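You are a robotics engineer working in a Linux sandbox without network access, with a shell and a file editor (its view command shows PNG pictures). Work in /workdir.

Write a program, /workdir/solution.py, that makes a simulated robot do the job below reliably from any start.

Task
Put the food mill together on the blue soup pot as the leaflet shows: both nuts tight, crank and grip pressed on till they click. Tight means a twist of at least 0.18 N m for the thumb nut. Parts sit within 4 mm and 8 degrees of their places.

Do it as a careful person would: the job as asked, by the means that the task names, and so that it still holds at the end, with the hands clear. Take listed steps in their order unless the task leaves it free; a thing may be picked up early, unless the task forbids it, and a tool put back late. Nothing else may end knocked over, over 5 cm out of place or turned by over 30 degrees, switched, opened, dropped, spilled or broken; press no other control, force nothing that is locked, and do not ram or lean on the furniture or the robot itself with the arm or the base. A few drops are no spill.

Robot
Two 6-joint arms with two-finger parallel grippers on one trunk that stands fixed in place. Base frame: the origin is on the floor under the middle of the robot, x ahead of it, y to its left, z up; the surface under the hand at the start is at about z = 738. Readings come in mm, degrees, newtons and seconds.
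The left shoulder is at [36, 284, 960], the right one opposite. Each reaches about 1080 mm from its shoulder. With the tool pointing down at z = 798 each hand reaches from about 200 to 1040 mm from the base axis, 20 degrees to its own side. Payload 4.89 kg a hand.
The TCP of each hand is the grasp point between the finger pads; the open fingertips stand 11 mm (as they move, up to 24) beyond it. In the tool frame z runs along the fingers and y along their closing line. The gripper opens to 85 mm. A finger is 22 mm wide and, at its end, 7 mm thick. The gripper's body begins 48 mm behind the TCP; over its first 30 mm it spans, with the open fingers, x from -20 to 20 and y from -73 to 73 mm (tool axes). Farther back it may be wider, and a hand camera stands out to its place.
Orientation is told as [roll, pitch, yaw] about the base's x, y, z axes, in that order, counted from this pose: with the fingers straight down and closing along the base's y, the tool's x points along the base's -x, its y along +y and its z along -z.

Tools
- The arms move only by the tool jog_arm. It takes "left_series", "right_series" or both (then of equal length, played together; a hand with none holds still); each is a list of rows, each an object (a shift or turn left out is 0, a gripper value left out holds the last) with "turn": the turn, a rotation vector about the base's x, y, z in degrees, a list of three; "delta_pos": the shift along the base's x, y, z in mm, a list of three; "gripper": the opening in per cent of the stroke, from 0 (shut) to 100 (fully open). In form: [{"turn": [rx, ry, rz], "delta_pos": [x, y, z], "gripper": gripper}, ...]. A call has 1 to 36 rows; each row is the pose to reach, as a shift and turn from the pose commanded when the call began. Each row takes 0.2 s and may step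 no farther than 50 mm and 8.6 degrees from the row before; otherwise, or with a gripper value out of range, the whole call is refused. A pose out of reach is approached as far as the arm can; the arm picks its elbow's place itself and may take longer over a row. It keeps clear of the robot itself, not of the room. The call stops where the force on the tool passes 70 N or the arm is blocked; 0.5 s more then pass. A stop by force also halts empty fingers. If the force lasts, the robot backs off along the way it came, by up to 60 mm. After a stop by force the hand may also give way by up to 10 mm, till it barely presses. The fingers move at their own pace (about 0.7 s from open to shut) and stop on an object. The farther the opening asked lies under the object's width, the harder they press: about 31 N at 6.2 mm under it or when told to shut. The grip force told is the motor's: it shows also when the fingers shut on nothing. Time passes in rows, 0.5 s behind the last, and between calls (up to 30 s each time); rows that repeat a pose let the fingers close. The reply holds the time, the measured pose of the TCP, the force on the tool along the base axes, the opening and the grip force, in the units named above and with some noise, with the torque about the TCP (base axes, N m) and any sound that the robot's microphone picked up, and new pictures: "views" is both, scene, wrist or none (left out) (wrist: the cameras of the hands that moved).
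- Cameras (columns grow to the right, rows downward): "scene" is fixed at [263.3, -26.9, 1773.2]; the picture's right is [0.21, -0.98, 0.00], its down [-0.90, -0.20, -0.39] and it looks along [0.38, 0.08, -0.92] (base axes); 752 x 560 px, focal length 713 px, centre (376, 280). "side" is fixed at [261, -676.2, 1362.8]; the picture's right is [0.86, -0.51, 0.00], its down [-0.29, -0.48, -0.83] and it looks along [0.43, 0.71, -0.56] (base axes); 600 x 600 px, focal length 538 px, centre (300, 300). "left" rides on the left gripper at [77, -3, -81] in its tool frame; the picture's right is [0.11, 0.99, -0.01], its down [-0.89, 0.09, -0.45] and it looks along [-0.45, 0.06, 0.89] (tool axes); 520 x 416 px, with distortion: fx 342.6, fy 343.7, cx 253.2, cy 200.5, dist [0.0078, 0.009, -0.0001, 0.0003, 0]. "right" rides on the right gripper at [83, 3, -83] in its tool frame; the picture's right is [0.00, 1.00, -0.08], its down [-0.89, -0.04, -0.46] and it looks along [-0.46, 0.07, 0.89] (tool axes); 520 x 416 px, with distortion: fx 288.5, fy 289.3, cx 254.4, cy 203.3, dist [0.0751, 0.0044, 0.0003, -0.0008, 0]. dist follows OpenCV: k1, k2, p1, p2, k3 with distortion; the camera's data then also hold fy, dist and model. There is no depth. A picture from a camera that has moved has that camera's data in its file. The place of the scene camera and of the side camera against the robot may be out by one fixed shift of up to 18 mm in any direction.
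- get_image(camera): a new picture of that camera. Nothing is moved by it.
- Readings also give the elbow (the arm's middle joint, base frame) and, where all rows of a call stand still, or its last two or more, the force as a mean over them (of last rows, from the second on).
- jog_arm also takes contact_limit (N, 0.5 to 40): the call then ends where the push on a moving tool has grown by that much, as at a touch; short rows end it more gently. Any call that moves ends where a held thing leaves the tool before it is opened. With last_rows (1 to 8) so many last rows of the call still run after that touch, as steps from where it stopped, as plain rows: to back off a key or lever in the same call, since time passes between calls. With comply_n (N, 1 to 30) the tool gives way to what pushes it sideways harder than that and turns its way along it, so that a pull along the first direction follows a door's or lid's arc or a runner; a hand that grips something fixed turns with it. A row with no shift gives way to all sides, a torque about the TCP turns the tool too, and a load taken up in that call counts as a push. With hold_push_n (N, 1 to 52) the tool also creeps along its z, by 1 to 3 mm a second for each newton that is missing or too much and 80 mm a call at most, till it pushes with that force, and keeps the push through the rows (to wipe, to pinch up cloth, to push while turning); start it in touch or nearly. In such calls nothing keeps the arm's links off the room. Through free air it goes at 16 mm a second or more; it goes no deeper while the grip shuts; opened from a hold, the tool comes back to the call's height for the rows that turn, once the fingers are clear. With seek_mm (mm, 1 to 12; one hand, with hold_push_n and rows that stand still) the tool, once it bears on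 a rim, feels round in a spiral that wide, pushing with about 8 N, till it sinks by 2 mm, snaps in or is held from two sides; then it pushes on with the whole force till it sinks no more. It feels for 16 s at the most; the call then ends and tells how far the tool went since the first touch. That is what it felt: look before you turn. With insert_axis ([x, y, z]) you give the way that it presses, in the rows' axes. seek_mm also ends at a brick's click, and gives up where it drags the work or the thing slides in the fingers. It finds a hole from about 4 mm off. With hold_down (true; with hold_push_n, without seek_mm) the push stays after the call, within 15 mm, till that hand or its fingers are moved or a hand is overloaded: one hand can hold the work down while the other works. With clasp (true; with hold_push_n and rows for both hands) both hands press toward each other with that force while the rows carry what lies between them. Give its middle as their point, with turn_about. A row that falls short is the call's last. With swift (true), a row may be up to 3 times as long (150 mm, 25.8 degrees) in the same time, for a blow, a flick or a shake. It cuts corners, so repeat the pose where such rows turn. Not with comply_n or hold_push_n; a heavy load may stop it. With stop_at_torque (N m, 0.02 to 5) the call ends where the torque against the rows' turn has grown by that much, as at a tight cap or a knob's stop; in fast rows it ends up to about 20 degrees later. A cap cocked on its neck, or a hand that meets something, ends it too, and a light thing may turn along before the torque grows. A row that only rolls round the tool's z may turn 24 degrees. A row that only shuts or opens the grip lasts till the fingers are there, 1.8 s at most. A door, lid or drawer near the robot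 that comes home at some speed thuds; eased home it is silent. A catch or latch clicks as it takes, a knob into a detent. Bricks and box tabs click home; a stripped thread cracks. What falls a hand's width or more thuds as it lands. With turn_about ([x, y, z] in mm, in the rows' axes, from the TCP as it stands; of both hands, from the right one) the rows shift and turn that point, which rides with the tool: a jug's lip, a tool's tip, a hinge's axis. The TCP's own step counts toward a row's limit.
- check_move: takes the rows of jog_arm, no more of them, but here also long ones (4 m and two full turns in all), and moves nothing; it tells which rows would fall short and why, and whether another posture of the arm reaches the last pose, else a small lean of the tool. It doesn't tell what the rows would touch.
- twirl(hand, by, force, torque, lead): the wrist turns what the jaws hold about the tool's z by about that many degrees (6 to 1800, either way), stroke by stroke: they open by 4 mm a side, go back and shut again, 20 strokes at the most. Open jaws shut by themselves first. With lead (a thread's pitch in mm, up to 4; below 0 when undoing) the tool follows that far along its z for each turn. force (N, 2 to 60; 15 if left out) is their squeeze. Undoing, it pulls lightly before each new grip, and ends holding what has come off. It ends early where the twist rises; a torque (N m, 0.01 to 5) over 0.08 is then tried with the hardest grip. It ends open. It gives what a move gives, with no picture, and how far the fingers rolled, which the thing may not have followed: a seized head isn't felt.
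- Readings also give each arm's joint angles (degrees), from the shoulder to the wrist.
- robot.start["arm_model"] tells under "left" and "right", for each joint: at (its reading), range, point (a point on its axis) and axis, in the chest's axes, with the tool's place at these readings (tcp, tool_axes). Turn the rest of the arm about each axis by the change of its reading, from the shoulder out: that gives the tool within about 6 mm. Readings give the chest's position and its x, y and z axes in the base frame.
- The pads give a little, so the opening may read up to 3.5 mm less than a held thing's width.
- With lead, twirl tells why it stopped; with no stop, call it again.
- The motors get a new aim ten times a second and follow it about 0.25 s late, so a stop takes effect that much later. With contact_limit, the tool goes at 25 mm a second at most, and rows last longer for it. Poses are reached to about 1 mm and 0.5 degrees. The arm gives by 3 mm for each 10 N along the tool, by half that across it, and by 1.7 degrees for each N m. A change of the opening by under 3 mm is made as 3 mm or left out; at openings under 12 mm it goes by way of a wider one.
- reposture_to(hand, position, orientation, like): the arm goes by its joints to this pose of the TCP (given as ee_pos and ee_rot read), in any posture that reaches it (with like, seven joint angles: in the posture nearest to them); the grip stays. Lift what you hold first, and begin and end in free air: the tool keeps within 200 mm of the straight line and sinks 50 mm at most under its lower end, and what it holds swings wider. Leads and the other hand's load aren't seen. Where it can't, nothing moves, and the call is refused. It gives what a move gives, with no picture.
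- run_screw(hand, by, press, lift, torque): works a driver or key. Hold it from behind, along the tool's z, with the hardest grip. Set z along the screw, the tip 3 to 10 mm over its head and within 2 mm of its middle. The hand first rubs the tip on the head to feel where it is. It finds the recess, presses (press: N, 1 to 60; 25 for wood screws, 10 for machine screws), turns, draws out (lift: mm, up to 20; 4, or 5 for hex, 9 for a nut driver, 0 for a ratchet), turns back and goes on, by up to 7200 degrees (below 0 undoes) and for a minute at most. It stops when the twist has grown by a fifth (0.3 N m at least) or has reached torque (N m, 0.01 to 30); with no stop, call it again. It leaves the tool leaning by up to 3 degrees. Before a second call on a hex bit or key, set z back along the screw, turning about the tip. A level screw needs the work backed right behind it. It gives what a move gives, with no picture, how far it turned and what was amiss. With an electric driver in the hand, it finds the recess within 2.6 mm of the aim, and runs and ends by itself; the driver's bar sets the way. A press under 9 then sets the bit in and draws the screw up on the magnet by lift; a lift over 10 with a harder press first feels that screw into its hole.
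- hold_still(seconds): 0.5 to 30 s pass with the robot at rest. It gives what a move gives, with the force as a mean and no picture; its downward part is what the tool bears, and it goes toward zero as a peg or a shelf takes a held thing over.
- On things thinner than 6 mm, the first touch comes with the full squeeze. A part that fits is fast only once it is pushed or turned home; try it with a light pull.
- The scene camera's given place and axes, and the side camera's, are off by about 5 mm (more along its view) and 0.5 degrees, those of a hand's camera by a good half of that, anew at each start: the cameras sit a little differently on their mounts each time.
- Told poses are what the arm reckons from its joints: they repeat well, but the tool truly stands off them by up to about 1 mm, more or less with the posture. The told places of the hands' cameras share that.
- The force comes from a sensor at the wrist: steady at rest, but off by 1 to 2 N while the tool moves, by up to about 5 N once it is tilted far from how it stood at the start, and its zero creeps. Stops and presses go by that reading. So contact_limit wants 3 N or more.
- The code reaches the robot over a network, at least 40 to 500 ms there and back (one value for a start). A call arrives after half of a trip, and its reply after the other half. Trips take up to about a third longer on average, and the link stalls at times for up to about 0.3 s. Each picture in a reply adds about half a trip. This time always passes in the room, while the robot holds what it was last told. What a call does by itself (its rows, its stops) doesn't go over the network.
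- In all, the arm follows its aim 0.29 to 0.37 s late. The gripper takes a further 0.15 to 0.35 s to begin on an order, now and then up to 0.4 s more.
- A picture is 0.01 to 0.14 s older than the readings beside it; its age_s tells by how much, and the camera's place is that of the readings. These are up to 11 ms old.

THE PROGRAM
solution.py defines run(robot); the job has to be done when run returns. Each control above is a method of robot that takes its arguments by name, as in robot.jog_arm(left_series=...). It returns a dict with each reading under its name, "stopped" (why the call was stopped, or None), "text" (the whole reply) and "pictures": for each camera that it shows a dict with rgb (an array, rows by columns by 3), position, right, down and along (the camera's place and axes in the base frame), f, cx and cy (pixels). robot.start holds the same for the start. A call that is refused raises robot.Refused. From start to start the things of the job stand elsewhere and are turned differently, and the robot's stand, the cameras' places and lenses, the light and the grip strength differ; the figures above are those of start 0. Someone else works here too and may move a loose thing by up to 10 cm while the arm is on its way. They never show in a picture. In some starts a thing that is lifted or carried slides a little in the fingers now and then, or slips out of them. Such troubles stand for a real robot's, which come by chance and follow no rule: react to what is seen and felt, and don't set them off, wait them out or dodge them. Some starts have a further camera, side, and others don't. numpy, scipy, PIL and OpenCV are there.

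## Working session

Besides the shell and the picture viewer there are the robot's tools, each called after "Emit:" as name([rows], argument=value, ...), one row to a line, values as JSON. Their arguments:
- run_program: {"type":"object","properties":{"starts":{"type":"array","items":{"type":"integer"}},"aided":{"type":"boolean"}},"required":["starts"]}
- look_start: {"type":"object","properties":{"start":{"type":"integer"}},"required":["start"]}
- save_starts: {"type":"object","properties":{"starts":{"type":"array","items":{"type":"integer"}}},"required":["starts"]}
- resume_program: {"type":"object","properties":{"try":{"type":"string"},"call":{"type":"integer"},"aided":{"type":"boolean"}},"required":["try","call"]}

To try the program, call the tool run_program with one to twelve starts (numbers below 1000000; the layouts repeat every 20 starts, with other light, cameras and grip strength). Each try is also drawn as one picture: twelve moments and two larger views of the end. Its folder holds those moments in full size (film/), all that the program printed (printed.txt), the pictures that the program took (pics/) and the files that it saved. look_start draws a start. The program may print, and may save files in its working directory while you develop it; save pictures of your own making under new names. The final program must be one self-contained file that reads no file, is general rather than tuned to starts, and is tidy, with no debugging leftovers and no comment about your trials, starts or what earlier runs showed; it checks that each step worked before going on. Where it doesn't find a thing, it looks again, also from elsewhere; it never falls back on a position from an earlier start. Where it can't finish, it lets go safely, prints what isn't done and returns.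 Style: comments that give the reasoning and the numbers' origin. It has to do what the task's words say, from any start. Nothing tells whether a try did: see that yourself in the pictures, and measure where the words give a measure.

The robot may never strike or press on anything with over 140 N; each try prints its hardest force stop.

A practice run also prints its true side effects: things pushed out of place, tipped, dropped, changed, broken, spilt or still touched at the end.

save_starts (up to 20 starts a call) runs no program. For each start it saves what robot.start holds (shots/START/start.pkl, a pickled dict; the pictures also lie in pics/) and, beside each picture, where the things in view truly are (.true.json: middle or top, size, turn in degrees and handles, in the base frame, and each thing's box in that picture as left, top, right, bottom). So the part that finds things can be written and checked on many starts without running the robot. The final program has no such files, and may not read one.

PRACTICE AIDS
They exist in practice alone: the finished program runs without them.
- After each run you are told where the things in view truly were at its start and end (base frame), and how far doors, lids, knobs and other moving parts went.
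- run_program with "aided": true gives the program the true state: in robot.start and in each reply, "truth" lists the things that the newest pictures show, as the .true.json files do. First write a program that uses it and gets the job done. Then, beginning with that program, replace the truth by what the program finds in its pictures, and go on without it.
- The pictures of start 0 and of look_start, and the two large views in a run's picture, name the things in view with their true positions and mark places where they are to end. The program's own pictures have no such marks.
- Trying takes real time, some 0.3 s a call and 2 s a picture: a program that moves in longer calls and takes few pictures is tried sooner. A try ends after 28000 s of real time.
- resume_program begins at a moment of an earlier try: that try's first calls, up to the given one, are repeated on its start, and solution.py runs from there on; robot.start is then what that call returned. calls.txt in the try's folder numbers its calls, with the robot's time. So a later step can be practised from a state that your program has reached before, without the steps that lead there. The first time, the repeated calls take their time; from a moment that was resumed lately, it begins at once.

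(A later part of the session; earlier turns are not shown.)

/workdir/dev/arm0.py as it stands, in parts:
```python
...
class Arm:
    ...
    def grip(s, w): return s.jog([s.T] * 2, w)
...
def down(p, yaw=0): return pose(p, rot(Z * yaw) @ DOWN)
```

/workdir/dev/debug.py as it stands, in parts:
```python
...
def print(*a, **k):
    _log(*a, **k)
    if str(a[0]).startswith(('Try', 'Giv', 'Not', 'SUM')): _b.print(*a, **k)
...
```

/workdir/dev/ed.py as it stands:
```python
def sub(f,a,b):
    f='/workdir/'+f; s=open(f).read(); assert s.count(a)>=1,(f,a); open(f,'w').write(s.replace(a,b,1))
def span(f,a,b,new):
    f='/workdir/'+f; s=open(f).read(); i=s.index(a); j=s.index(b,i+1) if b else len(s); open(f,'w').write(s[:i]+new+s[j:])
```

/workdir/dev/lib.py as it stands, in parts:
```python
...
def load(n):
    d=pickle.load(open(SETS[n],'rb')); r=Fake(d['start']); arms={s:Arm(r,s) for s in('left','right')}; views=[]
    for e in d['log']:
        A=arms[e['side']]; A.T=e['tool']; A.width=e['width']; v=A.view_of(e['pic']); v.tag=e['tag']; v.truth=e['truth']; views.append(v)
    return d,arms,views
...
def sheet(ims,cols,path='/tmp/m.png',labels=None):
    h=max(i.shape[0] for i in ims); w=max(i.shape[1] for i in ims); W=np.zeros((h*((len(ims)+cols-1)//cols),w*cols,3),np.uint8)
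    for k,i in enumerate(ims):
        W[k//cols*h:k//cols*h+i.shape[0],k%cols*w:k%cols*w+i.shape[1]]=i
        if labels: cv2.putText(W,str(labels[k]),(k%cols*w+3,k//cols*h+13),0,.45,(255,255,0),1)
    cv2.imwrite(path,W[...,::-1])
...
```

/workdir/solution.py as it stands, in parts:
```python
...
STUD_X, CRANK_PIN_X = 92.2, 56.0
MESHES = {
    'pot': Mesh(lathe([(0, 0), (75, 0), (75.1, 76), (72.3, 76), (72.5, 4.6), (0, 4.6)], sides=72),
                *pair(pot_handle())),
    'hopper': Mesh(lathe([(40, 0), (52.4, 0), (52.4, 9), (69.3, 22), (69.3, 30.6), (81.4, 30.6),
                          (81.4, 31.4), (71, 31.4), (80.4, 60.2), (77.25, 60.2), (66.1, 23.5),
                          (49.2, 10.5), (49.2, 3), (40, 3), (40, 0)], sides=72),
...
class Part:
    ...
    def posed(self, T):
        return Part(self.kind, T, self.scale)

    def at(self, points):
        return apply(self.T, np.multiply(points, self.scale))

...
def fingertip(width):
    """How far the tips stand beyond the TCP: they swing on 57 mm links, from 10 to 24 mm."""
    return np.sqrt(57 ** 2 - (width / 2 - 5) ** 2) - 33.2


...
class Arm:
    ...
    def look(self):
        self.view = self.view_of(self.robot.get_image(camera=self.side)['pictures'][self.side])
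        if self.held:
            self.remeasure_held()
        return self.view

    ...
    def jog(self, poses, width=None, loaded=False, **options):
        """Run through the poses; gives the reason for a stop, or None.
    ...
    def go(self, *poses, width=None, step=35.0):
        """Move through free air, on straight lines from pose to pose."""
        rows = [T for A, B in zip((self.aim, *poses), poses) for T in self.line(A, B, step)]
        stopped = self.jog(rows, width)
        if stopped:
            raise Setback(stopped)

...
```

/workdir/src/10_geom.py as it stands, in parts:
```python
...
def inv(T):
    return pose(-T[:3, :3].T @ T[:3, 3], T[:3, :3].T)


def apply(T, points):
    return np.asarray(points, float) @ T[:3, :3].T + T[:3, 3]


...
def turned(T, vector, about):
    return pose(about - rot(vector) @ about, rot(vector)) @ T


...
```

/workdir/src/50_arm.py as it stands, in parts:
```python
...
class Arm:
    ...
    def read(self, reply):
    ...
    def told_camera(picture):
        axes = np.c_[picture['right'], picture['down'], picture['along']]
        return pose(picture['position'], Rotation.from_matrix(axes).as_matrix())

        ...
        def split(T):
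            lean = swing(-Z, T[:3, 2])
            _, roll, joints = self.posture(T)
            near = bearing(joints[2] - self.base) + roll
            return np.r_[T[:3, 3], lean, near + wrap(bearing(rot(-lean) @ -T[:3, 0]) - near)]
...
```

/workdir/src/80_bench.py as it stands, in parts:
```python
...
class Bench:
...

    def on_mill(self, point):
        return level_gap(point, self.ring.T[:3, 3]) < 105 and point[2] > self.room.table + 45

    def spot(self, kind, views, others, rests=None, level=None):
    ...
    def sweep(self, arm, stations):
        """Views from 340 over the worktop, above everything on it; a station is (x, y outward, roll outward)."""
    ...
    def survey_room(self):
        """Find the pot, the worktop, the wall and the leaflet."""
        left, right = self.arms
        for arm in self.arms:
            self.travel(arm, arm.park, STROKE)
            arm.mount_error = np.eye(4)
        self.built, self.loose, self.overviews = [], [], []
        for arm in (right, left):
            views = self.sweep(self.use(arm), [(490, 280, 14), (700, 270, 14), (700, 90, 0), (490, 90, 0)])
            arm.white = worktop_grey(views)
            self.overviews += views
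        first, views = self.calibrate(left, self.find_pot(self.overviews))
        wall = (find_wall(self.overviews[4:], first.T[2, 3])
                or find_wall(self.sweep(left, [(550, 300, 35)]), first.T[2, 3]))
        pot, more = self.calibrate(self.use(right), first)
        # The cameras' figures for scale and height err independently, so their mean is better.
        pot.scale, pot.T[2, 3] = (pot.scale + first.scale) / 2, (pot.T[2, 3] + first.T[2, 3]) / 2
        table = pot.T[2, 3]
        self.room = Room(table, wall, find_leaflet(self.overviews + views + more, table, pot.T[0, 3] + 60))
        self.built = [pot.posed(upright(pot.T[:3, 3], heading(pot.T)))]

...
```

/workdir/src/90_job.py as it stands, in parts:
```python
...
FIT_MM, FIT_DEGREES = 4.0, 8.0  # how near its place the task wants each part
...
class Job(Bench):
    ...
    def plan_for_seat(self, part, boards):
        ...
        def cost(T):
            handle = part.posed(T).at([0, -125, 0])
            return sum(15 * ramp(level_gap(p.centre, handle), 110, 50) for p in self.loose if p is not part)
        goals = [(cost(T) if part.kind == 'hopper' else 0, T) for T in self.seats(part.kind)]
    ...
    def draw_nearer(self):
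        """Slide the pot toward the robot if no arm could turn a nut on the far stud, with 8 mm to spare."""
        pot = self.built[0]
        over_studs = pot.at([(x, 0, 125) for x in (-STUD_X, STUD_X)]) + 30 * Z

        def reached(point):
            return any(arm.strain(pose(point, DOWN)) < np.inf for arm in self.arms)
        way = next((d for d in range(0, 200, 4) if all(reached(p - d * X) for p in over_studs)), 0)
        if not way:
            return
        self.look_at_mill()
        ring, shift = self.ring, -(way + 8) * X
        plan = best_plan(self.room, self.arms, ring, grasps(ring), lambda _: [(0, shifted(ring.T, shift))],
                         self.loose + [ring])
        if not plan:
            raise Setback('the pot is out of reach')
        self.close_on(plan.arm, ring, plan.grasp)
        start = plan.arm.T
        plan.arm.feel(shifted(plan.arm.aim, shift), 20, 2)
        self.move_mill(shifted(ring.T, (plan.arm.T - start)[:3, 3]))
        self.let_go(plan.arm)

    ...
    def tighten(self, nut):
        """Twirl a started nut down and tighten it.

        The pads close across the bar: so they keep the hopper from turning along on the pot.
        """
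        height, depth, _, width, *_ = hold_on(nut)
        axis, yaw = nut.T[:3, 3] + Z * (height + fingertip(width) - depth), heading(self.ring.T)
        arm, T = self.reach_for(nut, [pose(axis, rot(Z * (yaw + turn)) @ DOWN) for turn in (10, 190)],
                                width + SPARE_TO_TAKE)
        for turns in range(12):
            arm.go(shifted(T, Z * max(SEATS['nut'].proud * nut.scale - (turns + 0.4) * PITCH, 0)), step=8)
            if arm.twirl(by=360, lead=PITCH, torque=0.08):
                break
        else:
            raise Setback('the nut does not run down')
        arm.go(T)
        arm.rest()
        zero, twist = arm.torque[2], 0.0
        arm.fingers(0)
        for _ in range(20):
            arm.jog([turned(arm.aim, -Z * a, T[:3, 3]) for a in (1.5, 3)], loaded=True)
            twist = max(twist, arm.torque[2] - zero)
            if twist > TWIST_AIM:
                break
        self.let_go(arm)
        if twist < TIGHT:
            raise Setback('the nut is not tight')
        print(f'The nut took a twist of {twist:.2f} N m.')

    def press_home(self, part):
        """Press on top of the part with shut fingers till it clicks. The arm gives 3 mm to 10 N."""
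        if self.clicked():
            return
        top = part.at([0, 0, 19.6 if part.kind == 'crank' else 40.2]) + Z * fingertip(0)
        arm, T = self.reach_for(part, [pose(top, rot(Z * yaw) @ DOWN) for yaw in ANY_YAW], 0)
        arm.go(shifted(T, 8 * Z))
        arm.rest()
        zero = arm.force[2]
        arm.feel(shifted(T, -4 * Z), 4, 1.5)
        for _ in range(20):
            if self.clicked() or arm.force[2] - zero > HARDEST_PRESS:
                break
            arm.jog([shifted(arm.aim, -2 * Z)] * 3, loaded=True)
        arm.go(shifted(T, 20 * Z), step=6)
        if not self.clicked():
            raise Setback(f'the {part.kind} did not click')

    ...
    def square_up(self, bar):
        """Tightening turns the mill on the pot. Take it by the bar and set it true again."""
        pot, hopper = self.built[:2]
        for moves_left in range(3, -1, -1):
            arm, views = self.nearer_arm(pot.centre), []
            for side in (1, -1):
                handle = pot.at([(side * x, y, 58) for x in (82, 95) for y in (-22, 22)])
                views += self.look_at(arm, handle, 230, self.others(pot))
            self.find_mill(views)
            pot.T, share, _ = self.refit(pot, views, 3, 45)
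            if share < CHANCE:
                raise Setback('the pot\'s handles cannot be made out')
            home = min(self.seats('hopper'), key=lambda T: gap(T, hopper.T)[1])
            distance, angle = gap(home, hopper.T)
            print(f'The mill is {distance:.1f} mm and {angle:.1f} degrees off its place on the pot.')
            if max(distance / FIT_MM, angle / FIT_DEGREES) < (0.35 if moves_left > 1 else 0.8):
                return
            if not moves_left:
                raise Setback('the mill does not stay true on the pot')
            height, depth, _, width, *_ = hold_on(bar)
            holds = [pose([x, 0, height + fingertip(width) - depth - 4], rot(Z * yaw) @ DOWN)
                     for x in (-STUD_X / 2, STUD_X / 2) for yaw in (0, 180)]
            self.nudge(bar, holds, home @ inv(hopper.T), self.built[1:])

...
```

```bash
cd /workdir && cat src/10_geom.py src/20_shapes.py src/30_view.py; sed -n 58,80p src/60_room.py; cat build.py
```

```text
import itertools
from collections import namedtuple
from contextlib import suppress
from functools import cached_property

import cv2
import numpy as np
from scipy.spatial import cKDTree
from scipy.spatial.transform import Rotation

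X, Y, Z = np.eye(3)
NO_POINTS = np.zeros((0, 3))


# --------------------------------------------------------------------------
# Poses are 4 x 4 matrices; lengths are in mm, angles in degrees.
# --------------------------------------------------------------------------

def rot(vector):
    return cv2.Rodrigues(np.radians(np.array(vector, float)))[0]


def rotvec(matrix):
    return Rotation.from_matrix(matrix).as_rotvec(degrees=True)


def pose(position=(0, 0, 0), axes=np.eye(3)):
    T = np.eye(4)
    T[:3, :3], T[:3, 3] = axes, position
    return T


def inv(T):
    return pose(-T[:3, :3].T @ T[:3, 3], T[:3, :3].T)


def apply(T, points):
    return np.asarray(points, float) @ T[:3, :3].T + T[:3, 3]


def shifted(T, by):
    return pose(by) @ T


def turned(T, vector, about):
    return pose(about - rot(vector) @ about, rot(vector)) @ T


def norm(v):
    return np.sqrt(np.einsum('...i,...i', v, v))


def unit(v):
    return v / (norm(v)[..., None] + 1e-12)


def wrap(angle, period=360):
    return (angle + period / 2) % period - period / 2


def bearing(v):
    return np.degrees(np.arctan2(v[1], v[0]))


def angle_between(a, b):
    return np.degrees(np.arctan2(norm(np.cross(a, b)), a @ b))


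def swing(a, b):
    """The shortest turn that takes the direction a to b."""
    return unit(np.cross(a, b)) * angle_between(a, b)


def upright(position, yaw=0.0):
    return pose(position, rot(Z * yaw))


def heading(T):
    return bearing(T[:3, 0])


def level_gap(a, b):
    return norm((a - b)[..., :2])


def between(A, B, share):
    turn = rotvec(B[:3, :3] @ A[:3, :3].T)
    return pose(A[:3, 3] + share * (B[:3, 3] - A[:3, 3]), rot(share * turn) @ A[:3, :3])


def gap(A, B):
    """Distance and angle between two poses."""
    return norm(B[:3, 3] - A[:3, 3]), norm(rotvec(B[:3, :3] @ A[:3, :3].T))


# --------------------------------------------------------------------------
# Shapes. A solid is a stack of closed rings of points. The sizes were
# measured in close pictures and hold for a kit whose bar is 212 mm long; the
# kit at hand is larger or smaller by one common factor, read off the pot.
# Each part's frame has its origin on the mill's axis, in the part's foot.
# --------------------------------------------------------------------------

def lathe(profile, x=0.0, sides=32):
    a = np.arange(sides) * 2 * np.pi / sides
    return np.array([np.c_[x + r * np.cos(a), r * np.sin(a), np.full(sides, z)]
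                     for r, z in profile])


def peg(radius, low, high, chamfer, x=0.0):
    return lathe([(radius, low), (radius, high - chamfer), (radius - chamfer, high), (0, high)],
                 x, sides=20)


def capped(rings):
    first, last = (np.broadcast_to(r.mean(0), r.shape) for r in (rings[0], rings[-1]))
    return np.array([first, *rings, last])


def block(x0, x1, y0, y1, z0, z1):
    return capped([np.array([(x0, y0, z), (x1, y0, z), (x1, y1, z), (x0, y1, z)], float)
                   for z in (z0, z1)])


def pair(solid):
    return [solid, solid * [-1, -1, 1]]


def pot_handle():
    half = [(79, -22.2)] + [(89.4 + 11.6 * np.sin(a), -10.6 - 11.6 * np.cos(a))
                            for a in np.linspace(0, np.pi / 2, 5)]
    path = np.array([(x, y, 56.6) for x, y in half] + [(x, -y, 56.6) for x, y in half[::-1]])
    across = unit(np.cross(Z, np.gradient(path, axis=0)))
    a = np.arange(16)[:, None] * np.pi / 8
    return path[:, None] + 3.3 * (across[:, None] * np.cos(a) + Z * np.sin(a))


def paddle_blade():
    section = np.array([(12, 0, 0), (12, 0, 0.04), (44.6, 0, 0.04), (44.6, 0, 0)])
    return capped([section @ rot(Z * 140 * k).T + Z * 17.5 * k for k in np.linspace(0, 1, 21)])


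class Mesh:
    """Quadrilateral faces, and marks every few mm along all their edges.

    The rings of a `coiled` mesh show as stripes where they are seen within some 50 degrees of square.
    """

    def __init__(self, *solids, coiled=False):
        points, faces, edges = [], [], []
        for rings in solids:
            n, m = rings.shape[:2]
            v = np.arange(n * m).reshape(n, m) + sum(map(len, points))
            f = np.arange((n - 1) * m).reshape(n - 1, m) + sum(map(len, faces))
            w = np.roll(v, -1, 1)
            points.append(rings.reshape(-1, 3))
            faces.append(np.stack([v[:-1], w[:-1], w[1:], v[1:]], -1).reshape(-1, 4))
            edges.append(np.stack([v[1:-1], w[1:-1], f[:-1], f[1:]], -1).reshape(-1, 4))
            edges.append(np.stack([v[:-1], v[1:], f, np.roll(f, 1, 1)], -1).reshape(-1, 4))
        points, edges = np.concatenate(points), np.concatenate(edges)
        self.faces = quads = points[np.concatenate(faces)]
        spanned = np.cross(quads[:, 2] - quads[:, 0], quads[:, 3] - quads[:, 1])
        self.normals, self.areas, self.middles = unit(spanned), norm(spanned), quads.mean(1)
        self.centre = (points.min(0) + points.max(0)) / 2
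        self.radius = norm(points - self.centre).max()

        spans = points[edges[:, 1]] - points[edges[:, 0]]
        counts = np.where(norm(spans) > 0.05, np.ceil(norm(spans) / 3), 0).astype(int)
        which = np.repeat(np.arange(len(edges)), counts)
        shares = np.concatenate([(np.arange(c) + 0.5) / c for c in counts if c])
        self.marks = points[edges[which, 0]] + shares[:, None] * spans[which]
        self.tangents = unit(spans[which])
        self.lengths = norm(spans[which]) / counts[which]
        self.flanks = edges[which, 2:]
        sharp = self.normals[self.flanks].prod(1).sum(1) < np.cos(np.radians(28))
        rings = abs(np.cross(self.tangents, self.normals[self.flanks[:, 0]])[:, 2]) > 0.9
        self.shown_from = np.select([sharp, rings & coiled], [0, 0.62], np.inf)
        self.cloud = self.marks[np.unique((self.marks / 3).round(), axis=0, return_index=True)[1]]
        self.sketches = {}

    def facing(self, eye):
        return (unit(eye - self.middles) * self.normals).sum(1)

    def hides(self, eye, points):
        """Which points lie more than 1 mm behind a face, seen from the eye."""
        front = self.facing(eye) > 0
        quads, normals = np.float32(self.faces[front] - eye), np.float32(self.normals[front])
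        rays = np.float32(points - eye - unit(points - eye))
        hidden = rays @ normals.T < (quads.mean(1) * normals).sum(1)
        for k in range(4):
            hidden &= rays @ np.cross(quads[:, k - 1], quads[:, k]).T <= 0
        return hidden.any(1)

    def outline(self, eye):
        """The marks that show as edges: silhouettes and sharp creases."""
        a, b = self.facing(eye)[self.flanks].T
        index = np.flatnonzero(((a > 0) != (b > 0)) | (a > self.shown_from))
        return index[~self.hides(eye, self.marks[index])]

    def skin(self, eye, count=24):
        """Points spread evenly over what the eye sees of the surface."""
        shown = self.areas * np.maximum(self.facing(eye), 0)
        quads = self.faces[spread(shown, count)]
        s, t = (0.15 + 0.7 * (np.arange(count)[:, None] * k % 1) for k in (0.618, 0.414))
        return ((1 - t) * ((1 - s) * quads[:, 0] + s * quads[:, 1])
                + t * (s * quads[:, 2] + (1 - s) * quads[:, 3]))

    def sketch(self, eye):
        """A few outline marks, their tangents and skin points; shared by eyes within some 5 degrees."""
        cell = 1.3 ** round(np.log(0.14 * norm(eye - self.centre)) / np.log(1.3))
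        key = tuple(((eye - self.centre) / cell).round() * cell + self.centre)
        if key not in self.sketches:
            eye = np.array(key)
            index = self.outline(eye)
            seen = self.lengths[index] * norm(np.cross(self.tangents[index], unit(eye - self.centre)))
            index = index[spread(seen, 8 * int(5 + self.radius / 10))]
            self.sketches[key] = self.marks[index], self.tangents[index], self.skin(eye)
        return self.sketches[key]


def spread(weights, count):
    """Indices drawn at even steps through the weights."""
    total = np.cumsum(weights)
    return np.searchsorted(total, (np.arange(count) + 0.5) / count * total[-1])


STUD_X, CRANK_PIN_X = 92.2, 56.0

MESHES = {
    'pot': Mesh(lathe([(0, 0), (75, 0), (75.1, 76), (72.3, 76), (72.5, 4.6), (0, 4.6)], sides=72),
                *pair(pot_handle())),
    'hopper': Mesh(lathe([(40, 0), (52.4, 0), (52.4, 9), (69.3, 22), (69.3, 30.6), (81.4, 30.6),
                          (81.4, 31.4), (71, 31.4), (80.4, 60.2), (77.25, 60.2), (66.1, 23.5),
                          (49.2, 10.5), (49.2, 3), (40, 3), (40, 0)], sides=72),
                   *pair(block(80, 105.1, -13, 13, 57, 60.1)),
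                   *pair(peg(2.8, 60.1, 78.4, 1, STUD_X)),
                   block(-11, 11, -144.5, -91.5, 46, 55),
                   block(-8.9, 8.9, -91.5, -77, 48.5, 52)),
    'disc': Mesh(lathe([(0, 0), (48, 0), (48, 2.7), (0, 2.7)], sides=60), peg(7, 2.7, 20.6, 1.5)),
    'paddle': Mesh(lathe([(7.3, 18), (7.3, 0), (14, 0), (14, 25.3), (0, 25.3)]), peg(5, 25.3, 86.2, 1.5),
                   *pair(paddle_blade())),
    'spring': Mesh(lathe([(6.8, 0), *[(8.7, z) for z in np.linspace(0, 27, 7)], (6.8, 27), (6.8, 0)]), coiled=True),
    'bar': Mesh(block(-106.1, 106.1, -13, 13, 0, 10),
                *[lathe([(r + 0.5, 10), (r, 10), (r, 9.96)], x, sides=20)
                  for x, r in ((-STUD_X, 3.8), (0, 5.9), (STUD_X, 3.8))]),
    'nut': Mesh(lathe([(3.1, 0), (8, 0), (8, 4), (13.1, 4), (13.1, 15), (3.1, 15), (3.1, 0)])),
    'crank': Mesh(lathe([(5.2, 12), (5.2, 0), (12, 0), (12, 17.3), (10, 19.6), (0, 19.6)]),
                  block(8, 65.8, -7.8, 7.8, 1.7, 8.8), peg(4, 8.8, 25.5, 1, CRANK_PIN_X)),
    'grip': Mesh(lathe([(4.4, 10), (4.4, 1.5), (5.5, 0), (10.8, 0), (10.8, 18), (13.8, 24.5), (13.8, 33.3),
                        (13.4, 34.9), (12.5, 36.2), (11.2, 37.4), (8.2, 38.9), (4, 40), (0, 40.2)])),
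}


# --------------------------------------------------------------------------
# Pictures
# --------------------------------------------------------------------------

BINS = 8  # edge directions told apart over a half turn


def ramp(value, zero, one):
    return np.clip((value - zero) / (one - zero), 0, 1)


class View:
    """A picture without distortion, with the camera's pose; `usable` is 0 on the fingers."""

    def __init__(self, rgb, usable, K, told, arm):
        self.rgb, self.usable, self.K, self.told, self.arm = rgb, usable, K, told, arm

    @property
    def T(self):
        return self.told @ self.arm.mount_error

    @property
    def eye(self):
        return self.T[:3, 3]

    def without(self, hulls):
        """The view less what the convex sets of points cover, with a margin."""
        usable = self.usable.copy()
        for hull in np.int32(self.project(hulls).round()):
            cv2.fillConvexPoly(usable, cv2.convexHull(hull), 0)
        return View(self.rgb, cv2.erode(usable, np.ones((7, 7)), borderValue=0), self.K, self.told, self.arm)

    def project(self, points):
        q = (points - self.eye) @ (self.T[:3, :3] @ self.K.T)
        return q[..., :2] / np.maximum(q[..., 2:], 1)

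    def rays(self, pixels):
        return np.insert(np.array(pixels, float), 2, 1, -1) @ (self.T[:3, :3] @ np.linalg.inv(self.K)).T

    def on_level(self, pixels, z):
        rays = self.rays(pixels)
        return self.eye + rays * (z - self.eye[2]) / np.minimum(rays[..., 2:], -0.05)

    def cells(self, points, shifts=np.zeros(3)):
        """Rows and columns of the points under each shift; those out of view land on the unusable border."""
        M = self.T[:3, :3] @ self.K.T
        points, shifts = np.float32((points - self.eye) @ M), np.float32(shifts @ M)
        u, v, depth = (points[..., k] + shifts[..., k, None] for k in range(3))
        depth = np.maximum(depth, 1)
        return tuple(np.clip(a / depth + 0.5, 0, size - 1).astype(int)
                     for a, size in zip((v, u), self.usable.shape))

    def sees(self, points):
        return self.usable[self.cells(points)] > 0

    @cached_property
    def slopes(self):
        """Colour gradients, in whole numbers to save memory; the root evens out light and shade."""
        image = cv2.GaussianBlur(125 * np.sqrt(np.float32(self.rgb) + 4), (0, 0), 0.7)
        return np.int16(np.round([cv2.Sobel(image, -1, 1, 0), cv2.Sobel(image, -1, 0, 1)]))

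    def steepness(self):
        return np.hypot(*norm(np.float32(self.slopes)))

    @cached_property
    def grain(self):
        """Most of a picture is plain, so its lower gradients are the camera's noise."""
        size = self.steepness()[self.usable > 0]
        return max(np.percentile(size, 40) if size.size else 0, 35.0)

    @cached_property
    def edge_distance(self):
        """For each direction, the distance to the nearest edge that runs that way, in fifths of a pixel."""
        gx, gy = np.float32(self.slopes)
        found = cv2.Canny(*(np.int16(g * 100 / self.grain) for g in (gx, gy)), 180, 330, L2gradient=True)
        found = (found > 0) & (self.usable > 0)
        normal = np.arctan2(2 * (gx * gy).sum(2), (gx * gx - gy * gy).sum(2)) / (2 * np.pi) * BINS
        maps = (cv2.distanceTransform(np.uint8(~(found & (abs(wrap(normal - k, BINS)) < 1.1))), cv2.DIST_L2, 3)
                for k in range(BINS))
        return np.array([cv2.convertScaleAbs(m, alpha=5) for m in maps])

    def on_edge(self, directions, cells, slack):
        """1 where an edge of that direction runs through the cell, falling to 0 at `slack` pixels from it."""
        return np.maximum(1 - (self.edge_distance[(directions % BINS, *cells)] / np.float32(5 * slack)) ** 2, 0)

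    @cached_property
    def tints(self):
        """How well each pixel fits each colour, 0 to 1. Log ratios to the worktop's grey
        take out the camera's cast: red over blue is under 0.2 on steel and over 0.35 on wood."""
        r, g, b = np.log((cv2.blur(np.float32(self.rgb), (3, 3)) + 4) / self.arm.white).transpose(2, 0, 1)
        grey = ramp(r - b, 0.4, 0.22)
        busy = cv2.blur(self.steepness(), (5, 5)) / self.grain
        tints = {'grey': grey,
                 'black': grey * ramp(g, -0.3, -0.7),
                 'plain': grey * ramp(busy, 6, 3),
                 'speckled': ramp(r - b, 0.45, 0.27) * ramp(busy, 1.8, 4),
                 'red': ramp(r - g, 0.48, 0.75),
                 'brass': ramp(g - b, 0.35, 0.6) * ramp(r - g, 0.7, 0.5)}
        return {name: tint.astype(np.float16) for name, tint in tints.items()}

    def across(self, points, tangents):
        """Where model edges fall in the picture, and their normals there."""
        u = self.project(points)
        return u, unit(self.project(points + 0.1 * tangents) - u) @ [[0, 1], [-1, 0]]

    def directions(self, points, tangents):
        normals = self.across(points, tangents)[1]
        return np.round(np.arctan2(normals[..., 1], normals[..., 0]) / np.pi * BINS).astype(int) % BINS

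    def match(self, points, tangents, reach, ripple=0.0):
        """Look up to `reach` pixels to each side of the model edges for a picture edge.

        Gives the pixels that each edge moves per mm of its point, the way to the
        edge found, and a weight that is 0 where there is none. An edge that
        has a `ripple` of so many mm is evened out over that length.
        """
        u, n = self.across(points, tangents)
        gains = np.stack([((self.project(points + 0.01 * a) - u) * n).sum(1) / 0.01 for a in (X, Y, Z)], 1)
        steps = np.arange(-reach - 0.5, reach + 0.6, 0.5)
        middles = [self.project(points + k / 5 * ripple * tangents) for k in range(-2, 3)] if ripple else [u]
        probes = [np.float32(middle[:, None] + steps[:, None] * n[:, None]) for middle in middles]
        gx, gy = (np.mean([cv2.remap(s, p, None, cv2.INTER_CUBIC) for p in probes], 0) for s in self.slopes)
        nx, ny = n[:, None, :1], n[:, None, 1:]
        size, askew = norm(gx * nx + gy * ny), norm(gx * ny - gy * nx)[:, 1:-1]
        before, here, after = size[:, :-2], size[:, 1:-1], size[:, 2:]
        peak = (here >= before) & (here > after) & (here > 2.2 * self.grain) & (askew < 0.6 * here)
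        merit = peak * np.sqrt(here) * np.exp(-1.5 * (steps[1:-1] / reach) ** 2)
        best = np.arange(len(u)), merit.argmax(1)
        summit = 0.25 * (before - after) / np.minimum(before - 2 * here + after, -1e-6)
        weights = peak[best] * np.minimum(here[best] / (8 * self.grain), 1)
        return gains, peak[best] * (steps[1:-1][best[1]] + summit[best]), weights


def worktop_grey(views):
    """The worktop's colour in one camera: it fills most of what is less warm than the wood."""
    pixels = np.concatenate([v.rgb[v.usable > 0][::20] for v in views]) + 4.0
    warmth = pixels[:, 0] / pixels[:, 2]
    return np.median(pixels[warmth <= np.median(warmth)], axis=0)
        return None
    middle = points[best].mean(0)
    normal = np.linalg.svd(points[best] - middle, full_matrices=False)[2][2]
    across = unit(np.cross(Z, normal))
    up = np.cross(normal, across)
    low, high = np.percentile((points[best] - middle) @ across, [0.5, 99.5])
    unseen = max(385 - (high - low), 35)  # its print is 350 wide with 35 of margin; it stands 270 high
    heights, widths = np.arange(0, 271, 10), np.arange(low - unseen, high + unseen, 10)
    return middle + ((table + heights - middle[2]) / up[2])[:, None, None] * up + widths[:, None] * across


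def board_points(views, centre, table, parts, half=90):
    """Points on the tops of the boards around a place, wherever most views that show it show wood."""
    points = np.mgrid[-half:half:3, -half:half:3, :1].reshape(3, -1).T + [*centre[:2], table + BOARD]
    votes = np.zeros(len(points))
    for view in views:
        shown = view.sees(points)
        for part in parts:
            shown[shown] = ~part.hides(view.eye, points[shown])
        votes += shown * (0.4 - view.tints['grey'][view.cells(points)])
    return points[votes > 0]


import glob,sys,ast,builtins,symtable
def source(): return ''.join(open(f).read() for f in sorted(glob.glob('/workdir/src/*.py')))
def lint(s):
    top=symtable.symtable(s,'s','exec'); have={x.get_name() for x in top.get_symbols() if x.is_assigned() or x.is_imported() or x.is_namespace()}; used=set()
    def walk(t):
        for x in t.get_symbols():
            if x.is_referenced() and (x.is_global() or t is top): used.add(x.get_name())
        for c in t.get_children(): walk(c)
    walk(top); tree=ast.parse(s)
    attrs={n.attr for n in ast.walk(tree) if isinstance(n,ast.Attribute) and isinstance(n.ctx,ast.Load)}
    defs={f.name for c in tree.body if isinstance(c,ast.ClassDef) for f in c.body if isinstance(f,ast.FunctionDef)}|{n.attr for n in ast.walk(tree) if isinstance(n,ast.Attribute) and isinstance(n.ctx,ast.Store)}
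    mine={n.attr for n in ast.walk(tree) if isinstance(n,ast.Attribute) and isinstance(n.value,ast.Name) and n.value.id in('self','arm','job','part')}
    loc=[]
    for f in ast.walk(tree):
        if isinstance(f,ast.FunctionDef):
            N=[n for n in ast.walk(f) if isinstance(n,ast.Name)]; ld={n.id for n in N if isinstance(n.ctx,ast.Load)}
            loc+=[f.name+'.'+x for x in ({n.id for n in N}|{a.arg for a in f.args.args})-ld-{'_','self'}]
    for k,v in (('UNDEFINED',(used-have-{'self'}-set(dir(builtins)))|(mine-defs-{'ROOMY'})),('unused',(have-used-{'run'})|(defs-attrs-{'__init__'})|set(loc)),('long',[i+1 for i,l in enumerate(s.splitlines()) if len(l)>120])):
        if v: print(k,v)
if __name__=='__main__':
    s=source(); lint(s)
    for f in sys.argv[1:]: s+=open(f).read()
    open('/workdir/solution.py','w').write(s); print(len(s.splitlines()),'lines')
```

```bash
cd /workdir && cat > /tmp/q.py <<'E'
exec(open('/workdir/dev/lib.py').read())
ims=[];lab=[]
runs=sorted(glob.glob('/workdir/runs/030_*/views.pkl')+glob.glob('/workdir/runs/029_*/views.pkl')+glob.glob('/workdir/runs/028_*/views.pkl'))
seen=set()
for f in runs:
    n=int(f.split('start')[1].split('/')[0])
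    if n%20 in seen: continue
    d=pickle.load(open(f,'rb')); st=d['states'][max(d['states'])]; pts=st['room'][2]
    if not len(pts): print(n,'no leaflet'); continue
    seen.add(n%20)
    g=pts.reshape(28,-1,3); quad=np.array([g[-1,0],g[-1,-1],g[0,-1],g[0,0]])
    if quad[0,1]<quad[1,1]: quad=quad[[1,0,3,2]]
    best=None
    for cam in ('scene','side'):
        if cam not in d['start']['pictures']: continue
        P=d['start']['pictures'][cam]; q=apply(inv(Arm.told_camera(P)),quad); u=np.float32(q[:,:2]/q[:,2:]*P['f']+[P['cx'],P['cy']])
        im=cv2.warpPerspective(P['rgb'],cv2.getPerspectiveTransform(u,np.float32([(0,0),(320,0),(320,220),(0,220)])),(320,220),flags=cv2.INTER_CUBIC)
        s=cv2.Laplacian(im,cv2.CV_32F).var()
        if best is None or s>best[0]: best=s,im
    ims.append(best[1]); lab.append(str(n))
sheet(ims,5,'/tmp/v.png',lab); print(sorted(seen))
E
python3 /tmp/q.py
```

```text
[0, 1, 2, 3, 4, 5, 6, 7, 8, 9, 10, 11, 12, 13, 14, 15, 16, 17, 18, 19]
```

View /tmp/v.png

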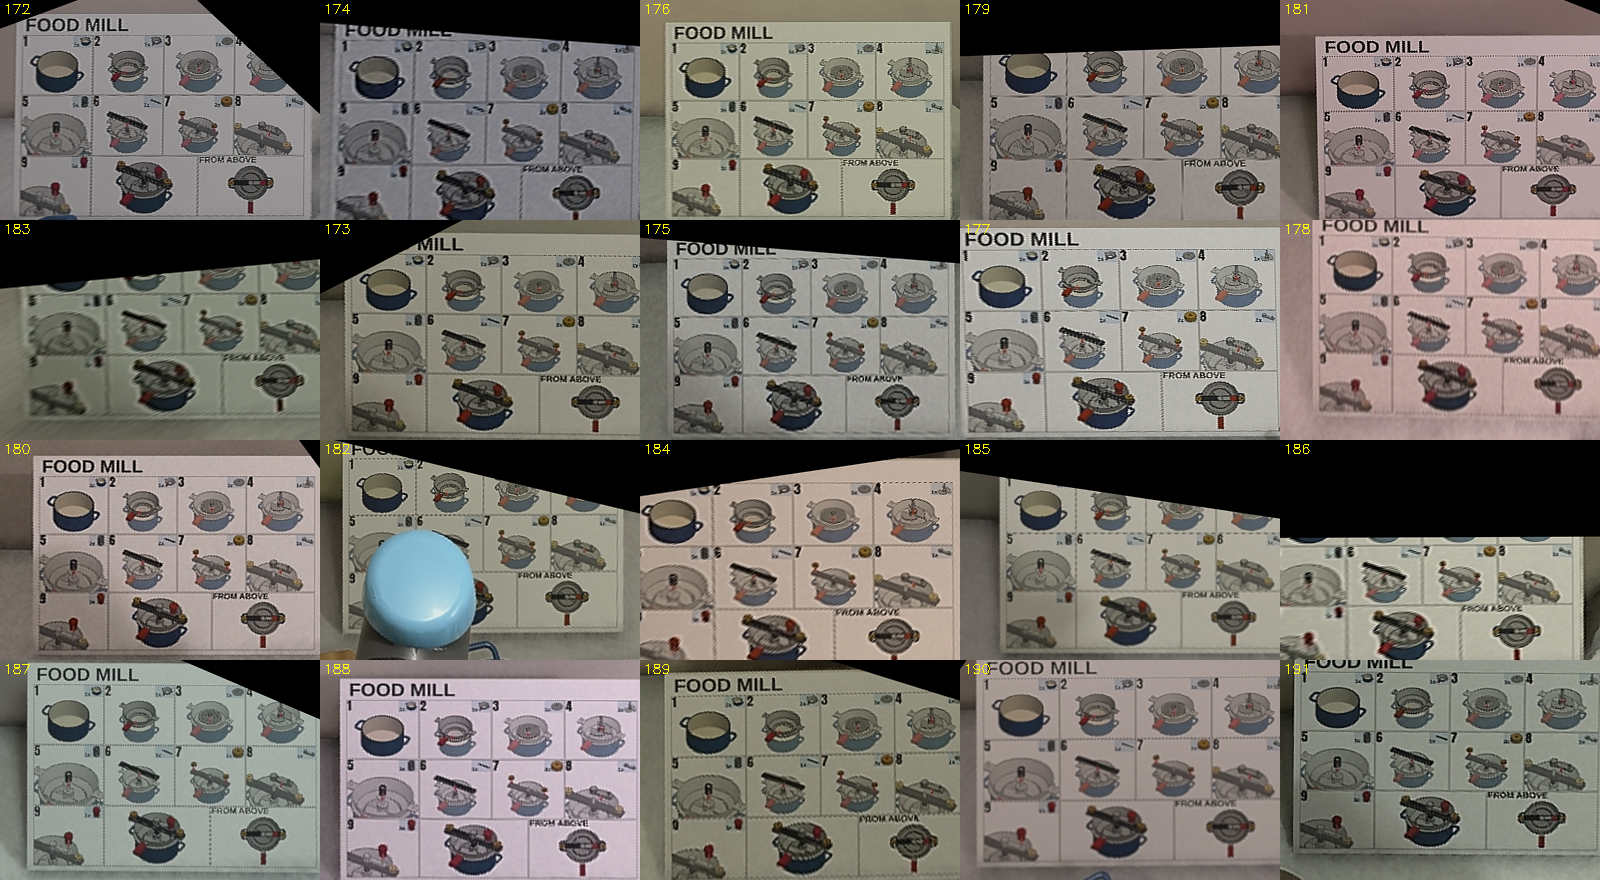

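```bash
cd /workdir && python3 - <<'E'
exec(open('/workdir/dev/ed.py').read())
sub('src/10_geom.py','import itertools\n','''"""Put the food mill together on the soup pot.

The hand cameras sweep the worktop and are calibrated on the pot's rim. Then each part, in the
leaflet's order, is measured from close by, picked up, measured again in the fingers, aimed at its
seat by sight, lowered by touch and seen to sit. The nuts are tightened against the wrist's torque
reading; crank and grip are pressed till the click is heard. A step that meets a setback, such as a
part that has slipped or been moved, begins again with a fresh look.

Only the hand cameras are used: the fixed ones may be 18 mm out, and the fits leave less than 1 mm.
"""

import itertools
''')
sub('src/80_bench.py','''    def on_mill(self, point):
''','''    def on_mill(self, point):
        """Whether a point is within the ears' span, and above the hopper's foot."""
''')
sub('src/80_bench.py','''        for arm in (right, left):
            views = self.sweep(''','''        for arm in (right, left):  # a picture spans some 500 by 400, so four cover an arm's half with overlap
            views = self.sweep(''')
sub('src/90_job.py','''        for turns in range(12):
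            arm.go(''','''        # Some six turns bring it down. The hand drifts in a twirl, so it is centred anew for each turn;
        # 0.08 N m is the most that a twirl does with its light grip.
        for turns in range(12):
            arm.go(''')
sub('src/90_job.py','''        for _ in range(20):
            arm.jog([turned(''','''        for _ in range(20):  # the twist grows by about 0.015 N m a degree, so steps of 3 overshoot little
            arm.jog([turned(''')
sub('src/90_job.py','''        over_studs = pot.at([(x, 0, 125) for x in (-STUD_X, STUD_X)]) + 30 * Z
''','''        over_studs = pot.at([(x, 0, 125) for x in (-STUD_X, STUD_X)]) + 30 * Z  # their tips, and room for a nut
''')
sub('src/90_job.py','''            handle = part.posed(T).at([0, -125, 0])
''','''            handle = part.posed(T).at([0, -125, 0])  # the middle of its red sleeve
''')
sub('src/90_job.py','''            if max(distance / FIT_MM, angle / FIT_DEGREES) < (0.35 if moves_left > 1 else 0.8):
''','''            # Aim at a third of the tolerance; in the end settle for what just covers the cameras' error.
            if max(distance / FIT_MM, angle / FIT_DEGREES) < (0.35 if moves_left > 1 else 0.8):
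''')
sub('src/90_job.py','''        top = part.at([0, 0, 19.6 if part.kind == 'crank' else 40.2]) + Z * fingertip(0)
''','''        top = part.at([0, 0, 19.6 if part.kind == 'crank' else 40.2]) + Z * fingertip(0)  # of hub or grip, see MESHES
''')
E
python3 build.py && python3 -c "import ast;ast.parse(open('solution.py').read())" && grep -n -i "truth\|open(\|pickle\|debug\|trial\b.*#\|run [0-9]\|start [0-9]" solution.py; cp solution.py /workdir/final_candidate_1.py
```

```text
2053 lines
```

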